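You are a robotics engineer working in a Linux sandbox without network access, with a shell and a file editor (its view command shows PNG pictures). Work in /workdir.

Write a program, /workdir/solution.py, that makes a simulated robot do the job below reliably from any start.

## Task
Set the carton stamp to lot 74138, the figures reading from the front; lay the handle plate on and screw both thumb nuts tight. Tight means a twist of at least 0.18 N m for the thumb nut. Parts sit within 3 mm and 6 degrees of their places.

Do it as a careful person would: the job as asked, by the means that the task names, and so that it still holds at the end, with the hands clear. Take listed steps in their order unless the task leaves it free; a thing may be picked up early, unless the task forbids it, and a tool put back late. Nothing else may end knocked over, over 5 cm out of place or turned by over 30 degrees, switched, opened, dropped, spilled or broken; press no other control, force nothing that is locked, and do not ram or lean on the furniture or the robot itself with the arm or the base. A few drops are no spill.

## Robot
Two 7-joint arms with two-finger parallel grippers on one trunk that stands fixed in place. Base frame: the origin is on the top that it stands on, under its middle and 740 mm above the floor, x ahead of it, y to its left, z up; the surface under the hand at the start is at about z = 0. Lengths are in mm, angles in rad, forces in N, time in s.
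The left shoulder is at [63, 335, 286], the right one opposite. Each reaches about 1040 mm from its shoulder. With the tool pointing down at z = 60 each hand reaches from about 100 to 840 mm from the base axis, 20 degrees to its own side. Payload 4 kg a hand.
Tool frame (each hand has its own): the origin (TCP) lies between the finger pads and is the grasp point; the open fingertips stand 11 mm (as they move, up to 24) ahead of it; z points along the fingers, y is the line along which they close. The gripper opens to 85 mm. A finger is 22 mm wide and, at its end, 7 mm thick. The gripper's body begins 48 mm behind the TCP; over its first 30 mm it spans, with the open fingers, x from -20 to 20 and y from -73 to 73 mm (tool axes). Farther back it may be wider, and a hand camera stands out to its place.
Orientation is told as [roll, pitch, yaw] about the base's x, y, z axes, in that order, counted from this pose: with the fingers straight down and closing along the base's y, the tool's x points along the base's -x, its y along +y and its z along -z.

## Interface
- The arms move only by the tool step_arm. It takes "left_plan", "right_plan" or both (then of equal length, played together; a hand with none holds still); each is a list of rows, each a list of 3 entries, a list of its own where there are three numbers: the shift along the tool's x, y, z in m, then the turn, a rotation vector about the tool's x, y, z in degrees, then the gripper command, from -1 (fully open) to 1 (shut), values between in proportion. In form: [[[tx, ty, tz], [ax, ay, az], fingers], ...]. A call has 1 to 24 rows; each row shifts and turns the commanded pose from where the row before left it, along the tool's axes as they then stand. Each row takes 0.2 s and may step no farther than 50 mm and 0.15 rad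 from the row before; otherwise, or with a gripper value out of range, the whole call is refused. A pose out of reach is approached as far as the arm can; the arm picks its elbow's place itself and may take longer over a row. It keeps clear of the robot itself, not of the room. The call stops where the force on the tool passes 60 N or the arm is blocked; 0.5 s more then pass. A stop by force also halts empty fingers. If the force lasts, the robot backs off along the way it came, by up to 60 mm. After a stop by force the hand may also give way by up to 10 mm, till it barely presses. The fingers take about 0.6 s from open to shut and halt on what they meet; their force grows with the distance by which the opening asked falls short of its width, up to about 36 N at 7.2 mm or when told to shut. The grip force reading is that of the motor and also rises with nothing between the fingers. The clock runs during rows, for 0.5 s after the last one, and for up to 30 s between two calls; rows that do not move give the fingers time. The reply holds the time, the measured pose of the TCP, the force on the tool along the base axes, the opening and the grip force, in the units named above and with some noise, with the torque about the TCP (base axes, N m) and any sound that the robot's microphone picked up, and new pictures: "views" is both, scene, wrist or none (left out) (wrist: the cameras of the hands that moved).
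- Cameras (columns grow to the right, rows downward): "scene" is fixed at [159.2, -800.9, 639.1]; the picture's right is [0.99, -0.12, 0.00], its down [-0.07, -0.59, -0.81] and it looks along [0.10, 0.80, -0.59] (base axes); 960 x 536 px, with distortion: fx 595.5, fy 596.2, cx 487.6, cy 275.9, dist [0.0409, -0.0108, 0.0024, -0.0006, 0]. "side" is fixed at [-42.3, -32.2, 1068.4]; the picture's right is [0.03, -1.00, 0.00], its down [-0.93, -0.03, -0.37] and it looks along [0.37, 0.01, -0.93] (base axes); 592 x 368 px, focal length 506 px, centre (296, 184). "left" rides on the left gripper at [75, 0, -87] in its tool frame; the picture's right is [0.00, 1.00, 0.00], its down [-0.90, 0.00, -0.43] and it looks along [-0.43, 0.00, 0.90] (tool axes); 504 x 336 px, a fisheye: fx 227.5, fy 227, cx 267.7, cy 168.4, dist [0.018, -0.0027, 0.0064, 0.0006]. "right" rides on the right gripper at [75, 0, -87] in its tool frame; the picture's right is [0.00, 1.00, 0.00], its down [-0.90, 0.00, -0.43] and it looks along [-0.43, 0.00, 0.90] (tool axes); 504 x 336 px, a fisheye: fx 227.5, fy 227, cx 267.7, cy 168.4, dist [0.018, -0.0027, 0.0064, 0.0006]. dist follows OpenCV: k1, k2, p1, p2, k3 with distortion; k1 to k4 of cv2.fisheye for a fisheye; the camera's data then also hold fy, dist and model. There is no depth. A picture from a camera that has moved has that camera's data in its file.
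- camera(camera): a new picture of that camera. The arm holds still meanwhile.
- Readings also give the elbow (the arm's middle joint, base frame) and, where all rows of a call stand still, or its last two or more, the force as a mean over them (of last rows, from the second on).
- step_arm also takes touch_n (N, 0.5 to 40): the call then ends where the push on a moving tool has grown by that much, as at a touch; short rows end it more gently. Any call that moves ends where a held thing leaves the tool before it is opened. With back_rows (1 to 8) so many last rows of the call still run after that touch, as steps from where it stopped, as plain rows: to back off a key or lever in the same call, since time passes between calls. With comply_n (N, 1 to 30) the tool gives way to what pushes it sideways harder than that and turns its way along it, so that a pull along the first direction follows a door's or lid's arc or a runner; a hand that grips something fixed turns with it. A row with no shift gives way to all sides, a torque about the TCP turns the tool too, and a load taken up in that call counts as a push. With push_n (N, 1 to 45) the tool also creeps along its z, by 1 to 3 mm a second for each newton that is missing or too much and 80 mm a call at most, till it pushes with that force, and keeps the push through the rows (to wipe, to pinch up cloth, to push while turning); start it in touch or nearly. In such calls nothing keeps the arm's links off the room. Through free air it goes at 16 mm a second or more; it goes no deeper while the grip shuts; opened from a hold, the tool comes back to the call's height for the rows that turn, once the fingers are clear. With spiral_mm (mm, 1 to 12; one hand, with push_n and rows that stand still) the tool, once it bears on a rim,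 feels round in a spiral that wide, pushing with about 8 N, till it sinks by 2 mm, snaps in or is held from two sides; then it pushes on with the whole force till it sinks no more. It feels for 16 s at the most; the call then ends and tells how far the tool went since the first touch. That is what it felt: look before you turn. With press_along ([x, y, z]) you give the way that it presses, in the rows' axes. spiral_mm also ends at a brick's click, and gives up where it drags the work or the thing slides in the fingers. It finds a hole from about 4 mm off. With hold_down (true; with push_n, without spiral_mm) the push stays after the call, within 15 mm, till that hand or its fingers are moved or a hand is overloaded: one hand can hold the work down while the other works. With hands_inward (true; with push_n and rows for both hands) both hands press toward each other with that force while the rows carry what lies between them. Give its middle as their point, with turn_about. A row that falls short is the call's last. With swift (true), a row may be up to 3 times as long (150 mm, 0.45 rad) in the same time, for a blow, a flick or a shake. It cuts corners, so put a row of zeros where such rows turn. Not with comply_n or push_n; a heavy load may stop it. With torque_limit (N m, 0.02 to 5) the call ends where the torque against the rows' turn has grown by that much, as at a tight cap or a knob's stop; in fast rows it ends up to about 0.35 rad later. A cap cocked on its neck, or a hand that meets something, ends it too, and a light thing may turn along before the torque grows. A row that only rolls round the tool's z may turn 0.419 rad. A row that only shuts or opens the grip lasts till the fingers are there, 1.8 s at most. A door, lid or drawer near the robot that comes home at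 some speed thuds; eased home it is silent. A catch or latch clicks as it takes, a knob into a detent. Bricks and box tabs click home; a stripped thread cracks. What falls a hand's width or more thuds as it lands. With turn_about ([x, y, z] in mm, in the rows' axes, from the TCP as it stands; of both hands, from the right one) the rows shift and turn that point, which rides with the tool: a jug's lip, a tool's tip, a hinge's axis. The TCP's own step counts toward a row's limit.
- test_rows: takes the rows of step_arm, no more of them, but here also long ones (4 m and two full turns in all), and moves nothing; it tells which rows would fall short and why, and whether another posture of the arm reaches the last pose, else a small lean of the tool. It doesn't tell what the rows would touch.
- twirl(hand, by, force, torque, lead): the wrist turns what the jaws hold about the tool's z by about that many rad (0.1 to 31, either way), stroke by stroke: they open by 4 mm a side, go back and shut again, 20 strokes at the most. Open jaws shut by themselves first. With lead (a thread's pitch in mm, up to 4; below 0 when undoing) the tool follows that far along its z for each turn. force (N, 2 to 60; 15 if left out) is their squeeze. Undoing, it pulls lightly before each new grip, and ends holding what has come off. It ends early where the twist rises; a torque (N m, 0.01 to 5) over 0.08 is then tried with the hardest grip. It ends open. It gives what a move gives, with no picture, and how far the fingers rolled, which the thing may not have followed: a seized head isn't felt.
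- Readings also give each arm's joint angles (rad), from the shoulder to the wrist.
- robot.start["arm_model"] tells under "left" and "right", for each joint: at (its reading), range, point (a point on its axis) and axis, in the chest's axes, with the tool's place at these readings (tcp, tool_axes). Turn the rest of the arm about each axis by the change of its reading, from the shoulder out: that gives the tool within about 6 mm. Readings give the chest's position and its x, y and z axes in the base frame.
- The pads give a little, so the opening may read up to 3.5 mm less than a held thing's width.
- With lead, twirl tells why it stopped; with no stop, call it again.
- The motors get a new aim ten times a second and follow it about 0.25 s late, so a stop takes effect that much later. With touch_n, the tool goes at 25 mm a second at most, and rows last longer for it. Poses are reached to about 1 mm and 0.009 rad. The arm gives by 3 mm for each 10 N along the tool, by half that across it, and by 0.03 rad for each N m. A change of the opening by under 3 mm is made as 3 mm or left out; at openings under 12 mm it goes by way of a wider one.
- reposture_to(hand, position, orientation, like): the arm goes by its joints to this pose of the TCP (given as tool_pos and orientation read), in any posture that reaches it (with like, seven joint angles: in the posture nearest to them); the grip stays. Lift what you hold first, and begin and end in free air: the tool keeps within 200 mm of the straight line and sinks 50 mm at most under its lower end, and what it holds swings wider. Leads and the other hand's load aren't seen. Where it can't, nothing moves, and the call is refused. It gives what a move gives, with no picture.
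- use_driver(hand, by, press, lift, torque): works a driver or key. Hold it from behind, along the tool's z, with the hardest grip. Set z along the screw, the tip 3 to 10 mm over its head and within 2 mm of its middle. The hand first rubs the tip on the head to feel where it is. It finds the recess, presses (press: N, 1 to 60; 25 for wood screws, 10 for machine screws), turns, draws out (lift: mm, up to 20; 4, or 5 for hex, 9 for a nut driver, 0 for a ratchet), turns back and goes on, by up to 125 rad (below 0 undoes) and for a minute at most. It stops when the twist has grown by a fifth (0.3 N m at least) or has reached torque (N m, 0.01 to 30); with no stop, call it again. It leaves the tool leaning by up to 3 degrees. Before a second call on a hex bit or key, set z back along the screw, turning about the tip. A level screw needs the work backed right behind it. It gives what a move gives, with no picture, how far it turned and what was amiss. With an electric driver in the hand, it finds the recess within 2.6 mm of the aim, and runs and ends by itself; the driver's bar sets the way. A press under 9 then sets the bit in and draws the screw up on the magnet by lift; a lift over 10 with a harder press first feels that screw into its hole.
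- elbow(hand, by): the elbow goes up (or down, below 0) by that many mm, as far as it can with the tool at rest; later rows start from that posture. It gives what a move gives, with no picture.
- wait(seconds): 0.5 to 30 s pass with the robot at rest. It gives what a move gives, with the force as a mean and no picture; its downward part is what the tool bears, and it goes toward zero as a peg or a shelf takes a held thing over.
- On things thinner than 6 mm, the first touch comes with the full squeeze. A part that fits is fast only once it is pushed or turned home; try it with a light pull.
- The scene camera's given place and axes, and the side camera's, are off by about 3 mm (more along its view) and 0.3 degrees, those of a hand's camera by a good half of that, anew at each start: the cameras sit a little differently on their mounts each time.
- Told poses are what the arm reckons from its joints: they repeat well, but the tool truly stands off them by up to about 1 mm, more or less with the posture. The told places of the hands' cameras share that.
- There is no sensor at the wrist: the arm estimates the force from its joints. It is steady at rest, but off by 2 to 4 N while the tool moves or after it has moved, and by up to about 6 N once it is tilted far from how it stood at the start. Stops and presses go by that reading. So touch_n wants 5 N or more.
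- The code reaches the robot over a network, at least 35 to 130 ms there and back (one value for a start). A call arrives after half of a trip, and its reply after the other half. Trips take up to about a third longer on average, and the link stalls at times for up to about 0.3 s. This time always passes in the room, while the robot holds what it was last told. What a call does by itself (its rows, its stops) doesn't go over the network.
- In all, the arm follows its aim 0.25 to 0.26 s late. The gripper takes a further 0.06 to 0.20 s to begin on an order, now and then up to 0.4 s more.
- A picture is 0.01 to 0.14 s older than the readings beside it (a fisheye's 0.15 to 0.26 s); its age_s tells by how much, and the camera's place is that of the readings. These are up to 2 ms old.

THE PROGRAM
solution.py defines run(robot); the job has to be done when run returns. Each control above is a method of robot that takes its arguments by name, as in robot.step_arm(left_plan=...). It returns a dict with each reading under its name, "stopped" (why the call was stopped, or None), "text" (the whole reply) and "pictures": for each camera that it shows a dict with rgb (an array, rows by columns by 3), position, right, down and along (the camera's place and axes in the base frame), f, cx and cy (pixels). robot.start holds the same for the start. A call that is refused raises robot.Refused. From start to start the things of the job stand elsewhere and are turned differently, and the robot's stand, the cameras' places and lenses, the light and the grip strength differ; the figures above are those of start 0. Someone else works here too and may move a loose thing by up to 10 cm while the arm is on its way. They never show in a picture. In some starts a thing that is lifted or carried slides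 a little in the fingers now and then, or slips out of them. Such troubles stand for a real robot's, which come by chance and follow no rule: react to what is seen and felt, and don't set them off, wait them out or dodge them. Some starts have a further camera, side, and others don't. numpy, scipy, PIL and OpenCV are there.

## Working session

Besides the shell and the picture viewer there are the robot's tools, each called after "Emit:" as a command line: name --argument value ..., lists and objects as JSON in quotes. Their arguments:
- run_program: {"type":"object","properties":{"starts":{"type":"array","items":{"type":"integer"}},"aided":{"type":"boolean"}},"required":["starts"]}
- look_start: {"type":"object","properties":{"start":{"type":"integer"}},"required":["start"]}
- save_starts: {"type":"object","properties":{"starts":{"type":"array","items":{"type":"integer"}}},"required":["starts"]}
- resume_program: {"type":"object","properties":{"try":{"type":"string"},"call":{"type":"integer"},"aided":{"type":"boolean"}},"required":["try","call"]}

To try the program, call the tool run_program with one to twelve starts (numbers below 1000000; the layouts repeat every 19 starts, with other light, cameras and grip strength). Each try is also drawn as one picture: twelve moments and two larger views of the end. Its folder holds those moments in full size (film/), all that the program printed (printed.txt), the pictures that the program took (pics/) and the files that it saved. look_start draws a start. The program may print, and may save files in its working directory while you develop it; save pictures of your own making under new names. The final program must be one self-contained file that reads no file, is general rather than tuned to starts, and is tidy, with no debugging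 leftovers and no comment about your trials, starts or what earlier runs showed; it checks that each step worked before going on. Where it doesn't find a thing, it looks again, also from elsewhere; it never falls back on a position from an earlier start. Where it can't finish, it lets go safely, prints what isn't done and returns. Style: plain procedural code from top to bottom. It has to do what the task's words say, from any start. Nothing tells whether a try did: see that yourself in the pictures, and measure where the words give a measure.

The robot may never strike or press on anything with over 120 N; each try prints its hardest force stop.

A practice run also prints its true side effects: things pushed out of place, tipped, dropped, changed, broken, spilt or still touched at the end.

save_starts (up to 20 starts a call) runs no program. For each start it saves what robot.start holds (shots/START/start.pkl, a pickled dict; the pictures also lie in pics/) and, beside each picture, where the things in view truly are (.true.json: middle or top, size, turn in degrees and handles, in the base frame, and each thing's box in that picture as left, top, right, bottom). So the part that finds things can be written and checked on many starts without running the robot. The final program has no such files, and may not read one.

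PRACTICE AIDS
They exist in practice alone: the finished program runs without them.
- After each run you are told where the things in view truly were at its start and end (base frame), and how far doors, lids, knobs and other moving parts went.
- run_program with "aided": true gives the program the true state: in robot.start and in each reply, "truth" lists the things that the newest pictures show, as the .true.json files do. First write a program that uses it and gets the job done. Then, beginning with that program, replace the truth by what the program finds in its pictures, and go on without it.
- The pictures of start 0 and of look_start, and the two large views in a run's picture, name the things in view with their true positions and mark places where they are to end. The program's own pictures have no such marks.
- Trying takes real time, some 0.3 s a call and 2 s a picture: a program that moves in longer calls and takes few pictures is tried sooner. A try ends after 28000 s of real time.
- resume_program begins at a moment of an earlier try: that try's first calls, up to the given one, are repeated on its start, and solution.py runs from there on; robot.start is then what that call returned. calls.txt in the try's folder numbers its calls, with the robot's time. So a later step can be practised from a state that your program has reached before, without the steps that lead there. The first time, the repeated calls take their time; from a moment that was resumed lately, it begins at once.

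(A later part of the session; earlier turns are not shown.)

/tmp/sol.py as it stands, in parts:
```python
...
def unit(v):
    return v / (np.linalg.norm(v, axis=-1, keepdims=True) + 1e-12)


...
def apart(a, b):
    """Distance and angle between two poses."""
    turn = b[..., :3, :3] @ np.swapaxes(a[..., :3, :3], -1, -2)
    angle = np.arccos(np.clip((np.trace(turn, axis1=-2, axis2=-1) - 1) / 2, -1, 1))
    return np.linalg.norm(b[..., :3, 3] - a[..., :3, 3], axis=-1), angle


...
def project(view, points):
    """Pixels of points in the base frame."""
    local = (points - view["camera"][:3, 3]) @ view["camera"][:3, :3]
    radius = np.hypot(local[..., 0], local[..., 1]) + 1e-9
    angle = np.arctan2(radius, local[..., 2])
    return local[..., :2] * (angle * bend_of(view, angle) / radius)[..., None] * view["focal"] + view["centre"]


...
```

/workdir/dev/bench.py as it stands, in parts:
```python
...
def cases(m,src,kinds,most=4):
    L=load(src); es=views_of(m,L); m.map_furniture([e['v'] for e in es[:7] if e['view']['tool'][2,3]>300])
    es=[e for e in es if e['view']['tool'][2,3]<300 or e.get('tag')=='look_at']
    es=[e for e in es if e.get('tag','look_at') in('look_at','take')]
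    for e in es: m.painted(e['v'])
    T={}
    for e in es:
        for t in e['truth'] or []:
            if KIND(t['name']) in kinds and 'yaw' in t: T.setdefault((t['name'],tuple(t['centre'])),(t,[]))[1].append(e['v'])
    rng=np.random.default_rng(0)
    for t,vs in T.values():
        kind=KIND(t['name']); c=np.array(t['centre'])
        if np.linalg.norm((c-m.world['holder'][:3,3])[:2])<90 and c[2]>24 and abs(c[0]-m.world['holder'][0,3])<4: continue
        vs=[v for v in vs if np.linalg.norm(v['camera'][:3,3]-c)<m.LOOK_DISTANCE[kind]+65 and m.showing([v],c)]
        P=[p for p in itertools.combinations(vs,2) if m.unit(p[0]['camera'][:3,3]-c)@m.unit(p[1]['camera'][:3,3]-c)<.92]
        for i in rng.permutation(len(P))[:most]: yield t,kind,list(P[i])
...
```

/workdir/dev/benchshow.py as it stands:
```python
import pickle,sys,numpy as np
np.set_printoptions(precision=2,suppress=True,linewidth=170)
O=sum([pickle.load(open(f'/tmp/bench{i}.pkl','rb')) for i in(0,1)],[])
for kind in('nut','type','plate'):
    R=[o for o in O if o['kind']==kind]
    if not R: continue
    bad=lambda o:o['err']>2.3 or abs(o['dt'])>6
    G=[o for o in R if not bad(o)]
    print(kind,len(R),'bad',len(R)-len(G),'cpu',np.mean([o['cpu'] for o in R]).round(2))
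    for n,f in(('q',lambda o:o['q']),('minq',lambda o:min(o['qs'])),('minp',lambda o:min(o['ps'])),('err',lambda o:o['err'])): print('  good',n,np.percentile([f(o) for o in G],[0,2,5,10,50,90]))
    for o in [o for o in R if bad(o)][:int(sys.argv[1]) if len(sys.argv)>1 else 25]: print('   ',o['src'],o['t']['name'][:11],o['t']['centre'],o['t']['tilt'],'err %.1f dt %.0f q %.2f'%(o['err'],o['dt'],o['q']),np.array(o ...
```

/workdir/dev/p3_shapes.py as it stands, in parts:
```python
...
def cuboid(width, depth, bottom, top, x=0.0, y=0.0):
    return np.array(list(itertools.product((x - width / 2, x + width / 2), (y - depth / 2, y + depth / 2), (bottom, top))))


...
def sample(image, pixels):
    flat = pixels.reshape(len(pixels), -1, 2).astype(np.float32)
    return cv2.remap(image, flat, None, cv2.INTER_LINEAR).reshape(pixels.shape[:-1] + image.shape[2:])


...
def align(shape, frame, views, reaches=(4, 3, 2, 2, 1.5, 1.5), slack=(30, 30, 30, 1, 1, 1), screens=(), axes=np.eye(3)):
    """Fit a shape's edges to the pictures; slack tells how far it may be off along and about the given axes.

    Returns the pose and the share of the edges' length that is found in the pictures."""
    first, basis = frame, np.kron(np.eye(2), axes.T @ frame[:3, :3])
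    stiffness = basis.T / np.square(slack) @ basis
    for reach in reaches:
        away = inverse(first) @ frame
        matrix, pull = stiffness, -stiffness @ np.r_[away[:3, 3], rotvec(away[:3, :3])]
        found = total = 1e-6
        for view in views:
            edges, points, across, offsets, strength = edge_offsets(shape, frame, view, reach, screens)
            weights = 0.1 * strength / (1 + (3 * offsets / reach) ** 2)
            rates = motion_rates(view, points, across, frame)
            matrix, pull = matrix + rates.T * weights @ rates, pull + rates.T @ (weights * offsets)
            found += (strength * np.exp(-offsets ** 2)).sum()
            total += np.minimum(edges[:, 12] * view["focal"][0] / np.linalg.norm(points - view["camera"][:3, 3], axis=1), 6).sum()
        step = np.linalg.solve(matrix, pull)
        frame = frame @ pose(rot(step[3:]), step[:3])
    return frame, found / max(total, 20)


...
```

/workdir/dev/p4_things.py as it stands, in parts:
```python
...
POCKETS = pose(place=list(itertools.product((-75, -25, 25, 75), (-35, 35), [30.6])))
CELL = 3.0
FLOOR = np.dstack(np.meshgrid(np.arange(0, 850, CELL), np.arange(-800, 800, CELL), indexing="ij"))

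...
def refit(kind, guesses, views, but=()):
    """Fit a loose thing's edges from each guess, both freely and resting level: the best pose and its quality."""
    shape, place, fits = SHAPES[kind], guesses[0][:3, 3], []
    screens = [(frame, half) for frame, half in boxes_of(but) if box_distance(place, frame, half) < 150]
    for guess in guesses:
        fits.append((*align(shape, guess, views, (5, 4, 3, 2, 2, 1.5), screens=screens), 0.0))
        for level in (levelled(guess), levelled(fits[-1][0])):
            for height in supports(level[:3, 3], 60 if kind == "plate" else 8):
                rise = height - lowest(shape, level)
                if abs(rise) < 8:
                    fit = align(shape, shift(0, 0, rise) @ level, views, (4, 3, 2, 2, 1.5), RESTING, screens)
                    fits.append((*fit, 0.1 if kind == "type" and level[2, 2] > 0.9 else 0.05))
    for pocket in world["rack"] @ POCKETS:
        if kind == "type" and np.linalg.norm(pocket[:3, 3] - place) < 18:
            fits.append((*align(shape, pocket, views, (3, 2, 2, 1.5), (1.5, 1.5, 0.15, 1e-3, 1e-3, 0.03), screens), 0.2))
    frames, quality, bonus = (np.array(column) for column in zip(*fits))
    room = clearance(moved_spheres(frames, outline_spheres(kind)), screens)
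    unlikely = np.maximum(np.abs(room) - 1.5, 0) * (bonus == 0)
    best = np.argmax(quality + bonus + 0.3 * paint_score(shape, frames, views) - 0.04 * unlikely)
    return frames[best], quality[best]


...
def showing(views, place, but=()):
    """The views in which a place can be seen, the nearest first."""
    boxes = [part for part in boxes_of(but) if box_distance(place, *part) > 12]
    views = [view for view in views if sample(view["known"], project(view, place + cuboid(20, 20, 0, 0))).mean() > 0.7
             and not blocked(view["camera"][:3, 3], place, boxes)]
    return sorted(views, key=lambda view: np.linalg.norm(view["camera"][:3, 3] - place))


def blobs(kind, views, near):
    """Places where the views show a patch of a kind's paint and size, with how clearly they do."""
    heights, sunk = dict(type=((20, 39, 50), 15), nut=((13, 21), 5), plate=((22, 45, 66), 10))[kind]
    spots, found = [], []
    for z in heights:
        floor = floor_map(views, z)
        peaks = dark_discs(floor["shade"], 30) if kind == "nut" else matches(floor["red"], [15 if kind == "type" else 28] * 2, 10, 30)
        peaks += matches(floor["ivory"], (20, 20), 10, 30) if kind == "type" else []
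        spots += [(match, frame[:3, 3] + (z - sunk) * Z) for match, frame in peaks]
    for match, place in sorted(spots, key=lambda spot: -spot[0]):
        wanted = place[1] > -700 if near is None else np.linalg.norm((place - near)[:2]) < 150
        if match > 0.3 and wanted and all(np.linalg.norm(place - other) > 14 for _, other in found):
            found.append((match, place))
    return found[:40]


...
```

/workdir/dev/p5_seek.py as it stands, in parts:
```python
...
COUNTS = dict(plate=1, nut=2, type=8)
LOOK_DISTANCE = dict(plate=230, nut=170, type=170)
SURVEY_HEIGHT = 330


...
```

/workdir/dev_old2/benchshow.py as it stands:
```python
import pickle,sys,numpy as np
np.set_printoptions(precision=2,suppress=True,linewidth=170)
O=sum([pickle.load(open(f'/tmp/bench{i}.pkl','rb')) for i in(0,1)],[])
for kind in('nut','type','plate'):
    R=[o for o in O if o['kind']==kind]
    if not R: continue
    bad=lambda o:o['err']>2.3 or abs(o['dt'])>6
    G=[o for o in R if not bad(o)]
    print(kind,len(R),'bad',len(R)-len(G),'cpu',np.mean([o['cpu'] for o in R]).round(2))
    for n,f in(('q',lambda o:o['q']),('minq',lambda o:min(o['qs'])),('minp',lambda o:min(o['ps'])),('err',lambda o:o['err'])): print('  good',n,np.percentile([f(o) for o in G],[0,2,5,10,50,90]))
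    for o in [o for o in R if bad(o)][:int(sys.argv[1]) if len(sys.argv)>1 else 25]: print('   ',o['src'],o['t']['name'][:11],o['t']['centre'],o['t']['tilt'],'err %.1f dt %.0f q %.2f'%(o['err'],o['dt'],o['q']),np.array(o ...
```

View /workdir/v1.png

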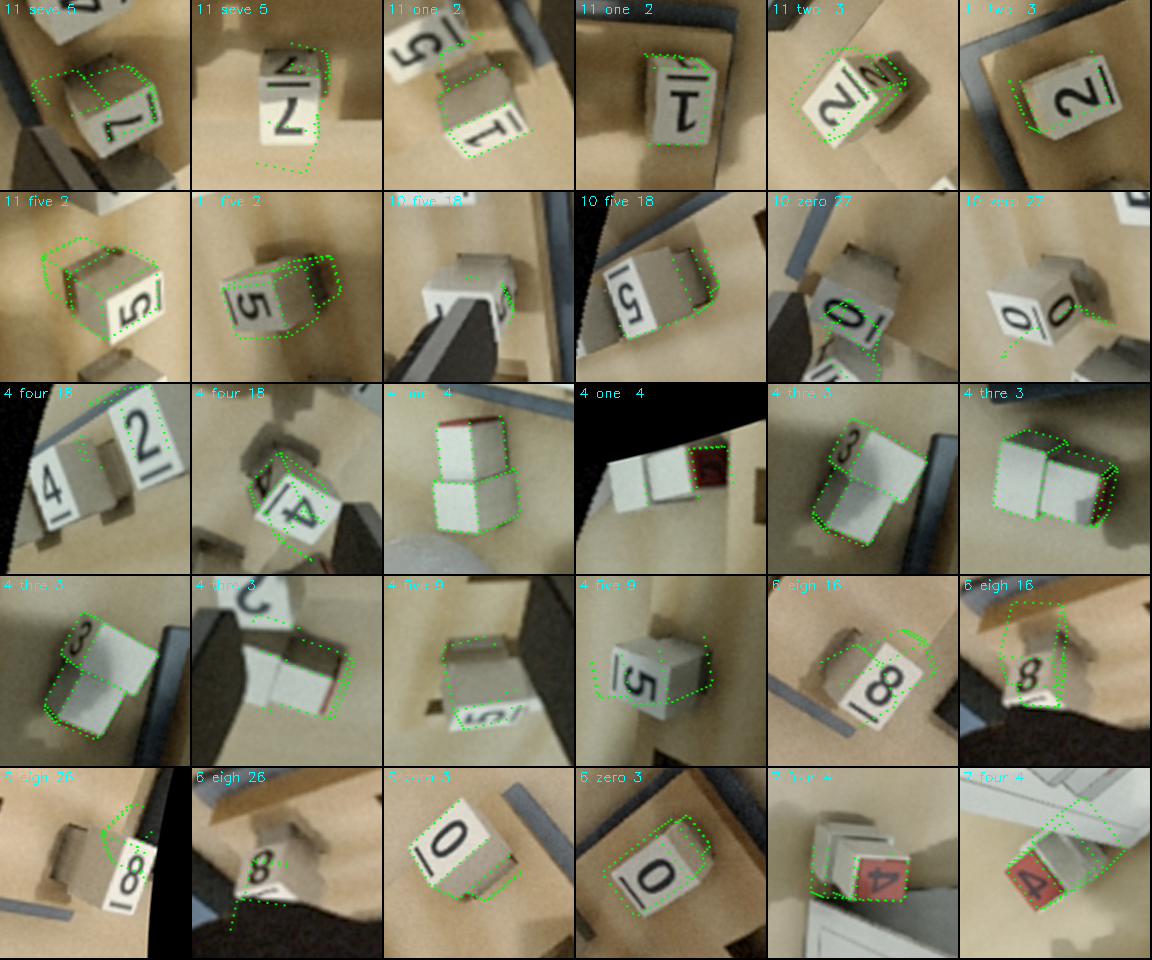

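```bash
cd /workdir; python3 - <<'EOF'
p='dev/p3_shapes.py'; s=open(p).read()
s=s.replace('''            total += np.minimum(edges[:, 12] * view["focal"][0] / np.linalg.norm(points - view["camera"][:3, 3], axis=1), 6).sum()
''','''            scale = view["focal"][0] / np.linalg.norm(np.vstack([frame[:3, 3], points]) - view["camera"][:3, 3], axis=1)
            total += max(np.minimum(edges[:, 12] * scale[1:], 6).sum(), 90 * scale[0])
''').replace("return frame, found / max(total, 20)","return frame, found / total").replace("found = total = 1e-6","found = total = 0")
open(p,'w').write(s)
p='dev/p4_things.py'; s=open(p).read()
s=s.replace('''        if kind == "type" and np.linalg.norm(pocket[:3, 3] - place) < 18:
            fits.append((*align(shape, pocket, views, (3, 2, 2, 1.5), (1.5, 1.5, 0.15, 1e-3, 1e-3, 0.03), screens), 0.2))''',
'''        if kind == "type" and apart(np.array(guesses), pocket)[0].min() < 15:
            fits.append((*align(shape, pocket, views, (5, 4, 3, 2, 1.5), (3, 3, 0.15, 1e-3, 1e-3, 0.03), screens), 0.2))''')
s=s.replace('''def blobs(kind''','''def shows_well(view, place, kind, but=()):
    """Whether a view is from near by and has all of a thing at that place in sight, away from the picture's rim."""
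    sight = place - view["camera"][:3, 3]
    near = np.linalg.norm(sight) < LOOK_DISTANCE[kind] + 65 and unit(sight) @ view["camera"][:3, 2] > 0.65
    return near and sample(view["known"], project(view, place + cuboid(26, 26, -12, 20))).min() > 0.5 and bool(showing([view], place, but))


def blobs(kind''')
s=s.replace('''CELL = 3.0
''','''LOOK_DISTANCE = dict(plate=230, nut=170, type=170)
CELL = 3.0
''')
open(p,'w').write(s)
p='dev/p5_seek.py'; s=open(p).read()
s=s.replace('LOOK_DISTANCE = dict(plate=230, nut=170, type=170)\n','')
open(p,'w').write(s)
p='dev/bench.py'; s=open(p).read()
s=s.replace("np.linalg.norm(v['camera'][:3,3]-c)<m.LOOK_DISTANCE[kind]+65 and m.showing([v],c)","m.shows_well(v,c+(0,0,10*(kind=='plate')),kind)")
open(p,'w').write(s)
EOF
export OMP_NUM_THREADS=1; (python3 dev/bench.py 0 type,plate,nut "(6,7,9)" 2 > /tmp/b0.txt 2>&1 & python3 dev/bench.py 1 type,plate,nut "(6,7,9)" 2 > /tmp/b1.txt 2>&1 &) ; sleep 1; sed -n '/^direct/,$p' runs/009_start11/debug.txt | grep -v " wait " | tail -95 | head -62 | cut -c1-250
```

```text
direct right 0.42604266093512155 52.0
   [238] t=310.8 step_arm r  p=[459.9, -180.1, 107.0] o=[-0.004, -0.005, 2.094] gap=52.5 F=[-0.5, -0.5, -0.8]
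    agree plate [ 460.24 -179.56   31.97] [0.62 0.33]
   [241] t=312.9 step_arm r  p=[460.0, -178.7, 97.5] o=[-0.004, -0.003, 2.096] gap=52.5 F=[0.6, 0.6, 0.6]
   [242] t=315.1 step_arm r {'touch_n': 10} p=[459.7, -179.0, 56.8] o=[-0.004, -0.003, 2.096] gap=52.5 F=[-0.4, 0.3, 1.4]
   [243] t=316.5 step_arm r  p=[459.7, -179.0, 57.0] o=[-0.005, -0.003, 2.096] gap=31.7 F=[-0.2, 0.6, 4.2]
   [244] t=317.6 step_arm r  p=[459.8, -179.1, 107.6] o=[-0.004, -0.003, 2.096] gap=31.7 F=[-0.7, 0.3, 0.1]
  in hand plate [ 0.06  0.01 -1.  ] [-0.31  0.2   0.17] 0.58
   [248] t=322.4 step_arm r  p=[297.8, 30.6, 157.3] o=[-0.007, -0.004, -3.14] gap=31.7 F=[-0.7, -1.1, -1.1]
  in hand plate [-0.15  0.    0.11] [ 0.04  0.41 -0.03] 0.47
   [251] t=324.6 step_arm r  p=[298.1, 30.6, 133.4] o=[-0.007, -0.014, 3.141] gap=31.7 F=[-1.8, -1.4, -0.3]
  in hand plate [ 0.29  0.   -0.07] [ 0.04 -0.51  0.02] 0.54
   [254] t=326.7 step_arm r  p=[298.3, 30.0, 129.7] o=[-0.004, -0.003, -3.141] gap=31.7 F=[0.3, -0.1, -0.7]
  in hand plate [ 0.08 -0.    0.  ] [-0.04 -0.13 -0.04] 0.57
   [257] t=329.4 step_arm r {'touch_n': 6} p=[298.4, 31.1, 126.3] o=[-0.007, -0.003, -3.141] gap=31.7 F=[-0.1, -1.8, 1.7] stopped in row 5 (right hand): the force on the tool changed by as much as was asked; the commanded pose now lies on the row's l
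  DEPTH stopped in row 5 (right hand): the force on the tool changed by as much as was asked; the commanded pose now lies on the row's line, as far along as the tool got [ 0.35  0.72 -1.55]
  in hand plate [ 0.35 -0.   -0.46] [-0.08 -0.99  0.04] 0.58
   [260] t=331.7 step_arm r  p=[298.4, 30.4, 125.9] o=[-0.007, -0.003, -3.141] gap=46.5 F=[-0.6, 0.7, 0.9]
   [261] t=332.8 step_arm r  p=[297.3, 29.8, 176.8] o=[-0.009, -0.004, 3.142] gap=46.5 F=[-0.4, 0.3, 0.3]
   [263] t=334.8 step_arm r  p=[284.9, -61.9, 229.6] o=[0.002, -0.002, -3.141] gap=85.1 F=[-1.4, -0.5, 0.5]
   [267] t=337.8 step_arm r  p=[284.9, 125.1, 229.3] o=[0.004, -0.002, 3.142] gap=85.1 F=[-0.9, 0.4, -0.4]
    agree plate [301.77  25.89  83.65] [0.42 0.65]
    agree plate [301.77  25.89  83.65] [0.6  0.77]
  plate [301.77  25.89  83.65] 9.724502169774858
direct left 2.2834535529294997 47.8
   [270] t=343.3 reposture_to r  p=[443.9, -328.5, 859.0] o=[-1.279, 0.302, 1.662] gap=85.1 F=[2.0, 1.6, -0.4]
   [271] t=347.6 reposture_to l  p=[272.9, -318.7, 170.2] o=[0.0, -0.002, -1.735] gap=39.9 F=[0.0, 0.7, -1.0]
   [273] t=348.7 step_arm l  p=[273.2, -318.9, 85.7] o=[0.0, 0.0, -1.735] gap=47.9 F=[-0.4, -0.1, 0.1]
    agree nut [ 272.6  -318.55   15.48] [0.42 1.13]
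   [276] t=351.5 step_arm l  p=[271.9, -318.3, 75.3] o=[0.0, -0.002, -1.735] gap=47.5 F=[0.5, -0.6, 0.0]
   [277] t=353.6 step_arm l {'touch_n': 10} p=[272.5, -318.6, 34.8] o=[0.0, -0.002, -1.735] gap=47.5 F=[0.4, 0.4, -0.8]
   [278] t=355.2 step_arm l  p=[272.3, -318.3, 35.6] o=[0.0, 0.0, -1.735] gap=26.4 F=[0.5, -0.9, 1.5]
   [279] t=356.4 step_arm l  p=[272.0, -318.5, 85.3] o=[0.0, 0.0, -1.735] gap=26.4 F=[0.4, 0.7, 0.2]
  in hand nut [-1.68 -0.01  2.38] [-1.14  0.2  -0.  ] 0.62
   [283] t=359.9 step_arm l  p=[298.2, -47.0, 131.0] o=[-0.021, -0.001, -1.83] gap=26.1 F=[-0.6, 0.8, 1.3]
  in hand nut [-0.02  0.01 -0.02] [0.73 0.08 0.  ] 0.68
   [286] t=365.7 step_arm l {'touch_n': 6} p=[298.6, -48.4, 96.8] o=[-0.012, 0.0, -1.831] gap=26.1 F=[0.0, 1.1, 2.2] stopped in row 20 (left hand): the force on the tool changed by as much as was asked; the commanded pose now lies on the row's line, 
  DEPTH stopped in row 20 (left hand): the force on the tool changed by as much as was asked; the commanded pose now lies on the row's line, as far along as the tool got [-0.19 -0.58 -4.23]
  in hand nut [ 0.36  0.01 -0.31] [-0.71 -0.92 -0.  ] 0.55
   [289] t=391.3 twirl l {'by': 12, 'torque': 0.25, 'lead': 1.0} p=[301.5, -48.3, 101.9] o=[0.0, -0.007, 2.185] gap=0.0 F=[1.0, 0.8, 0.3] fingers rolled: 5.411 strokes: 2 stopped: the grip shut on nothing
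TWIRL s: [0.679, 0.644, -0.483, 1.775, 0.387, 0.826, -0.393]
left_elbow: [258.1, 177.9, 624.2]
right_tool_pos: [444.2, -328.2, 858.5]
right_orientation: [-1.279, 0.302, 1.662]
right_contact_force: [1.9, 1.8, 0.1]
right_mean force: [1.89, 1.85, 0.05]
right_ft_torque: [0.05, -0.09, -0.26]
right_finger_gap: 85.1
right_grasp_force: 0.2
right_joint angles: [-0.003, -0.25, 0.0, 0.901, -0.005, 1.199, -1.253]
right_elbow: [-44.0, -335.1, 694.0]
chest position: [0.2, -0.0, 285.7]
chest axes: [[1.0, 0.0, 0.0], [0.0, 1.0, 0.0], [0.0, 0.0, 1.0]]
fingers rolled: 5.411
strokes: 2
stopped: the grip shut on nothing
   [292] t=394.5 twirl l {'by': 12, 'torque': 0.25, 'lead': 1.0} p=[301.5, -48.3, 101.9] o=[0.0, -0.007, 2.185] gap=0.0 F=[1.0, 0.8, 0.3] fingers rolled: 0.0 strokes: 0 stopped: the jaws are shut, and hold nothing
TWIRL , 0.644, -0.483, 1.775, 0.387, 0.826, -0.393]
left_elbow: [258.1, 177.9, 624.2]
right_tool_pos: [444.2, -328.2, 858.5]
right_orientation: [-1.279, 0.302, 1.662]
right_contact_force: [1.9, 1.8, 0.1]
```

```bash
cd /workdir; sleep 120; while pgrep -f dev/bench.py >/dev/null; do sleep 5; done; cat /tmp/b0.txt /tmp/b1.txt; python3 dev/benchshow.py
```

```text
nut 68 bad 2 cpu 0.9
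  good q [0.4  0.41 0.42 0.5  0.63 0.71]
  good minq [0.23 0.33 0.39 0.45 0.58 0.71]
  good minp [-0.54  0.19  0.25  0.47  0.95  1.14]
  good err [0.08 0.35 0.49 0.53 0.76 1.45]
    006_start0 thumb nut [396.0, -166.0, 12.0] 46 err 2.7 dt 4 q 0.40 [0.53 0.33] [1.12 1.12]
    007_start7 thumb nut [297.0, -188.0, 16.0] 0 err 2.3 dt 1 q 0.64 [0.7  0.56] [0.66 1.05]
type 256 bad 6 cpu 1.3
  good q [0.23 0.27 0.32 0.36 0.48 0.58]
  good minq [0.07 0.15 0.25 0.33 0.47 0.58]
  good minp [-0.34 -0.08  0.    0.04  0.18  0.55]
  good err [0.35 0.38 0.42 0.45 0.79 1.48]
    006_start0 figure one  [310.0, 402.0, 13.0] 90 err 2.4 dt 4 q 0.40 [0.46 0.36] [0.65 0.54] 0 [0. 0. 0.]
    007_start5 figure thre [388.0, 130.0, 13.0] 81 err 0.8 dt 9 q 0.32 [0.35 0.26] [0.29 0.26] 4 [0.44 0.44 0.15]
    007_start4 figure thre [328.0, 152.0, 10.0] 90 err 2.9 dt 2 q 0.48 [0.53 0.5 ] [0.54 0.69] 0 [0. 0. 0.]
    007_start6 figure seve [478.0, 196.0, 20.0] 180 err 2.8 dt -0 q 0.54 [0.65 0.47] [0.08 0.01] 0 [0. 0. 0.]
    007_start9 figure seve [204.0, 302.0, 13.0] 81 err 1.1 dt 9 q 0.31 [0.3  0.36] [0.34 0.6 ] 7 [0.48 0.31 0.05]
    007_start9 figure seve [204.0, 302.0, 13.0] 81 err 1.0 dt 9 q 0.32 [0.28 0.42] [0.59 0.32] 7 [0.76 0.59 0.34]
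plate 37 bad 3 cpu 1.05
  good q [0.38 0.43 0.49 0.52 0.57 0.67]
  good minq [0.21 0.37 0.47 0.49 0.57 0.62]
  good minp [-0.09 -0.07 -0.05  0.04  0.41  0.71]
  good err [0.08 0.1  0.12 0.21 0.83 1.49]
    007_start11 handle plat [345.0, -217.0, 23.0] 86 err 8.0 dt 13 q 0.39 [0.51 0.22] [ 0.1  -0.04]
    007_start5 handle plat [328.0, -382.0, 48.0] 10 err 2.5 dt 0 q 0.59 [0.58 0.65] [0.8  0.41]
    009_start11 handle plat [345.0, -217.0, 23.0] 86 err 4.5 dt 4 q 0.18 [0.18 0.2 ] [-0.25  0.03]
```

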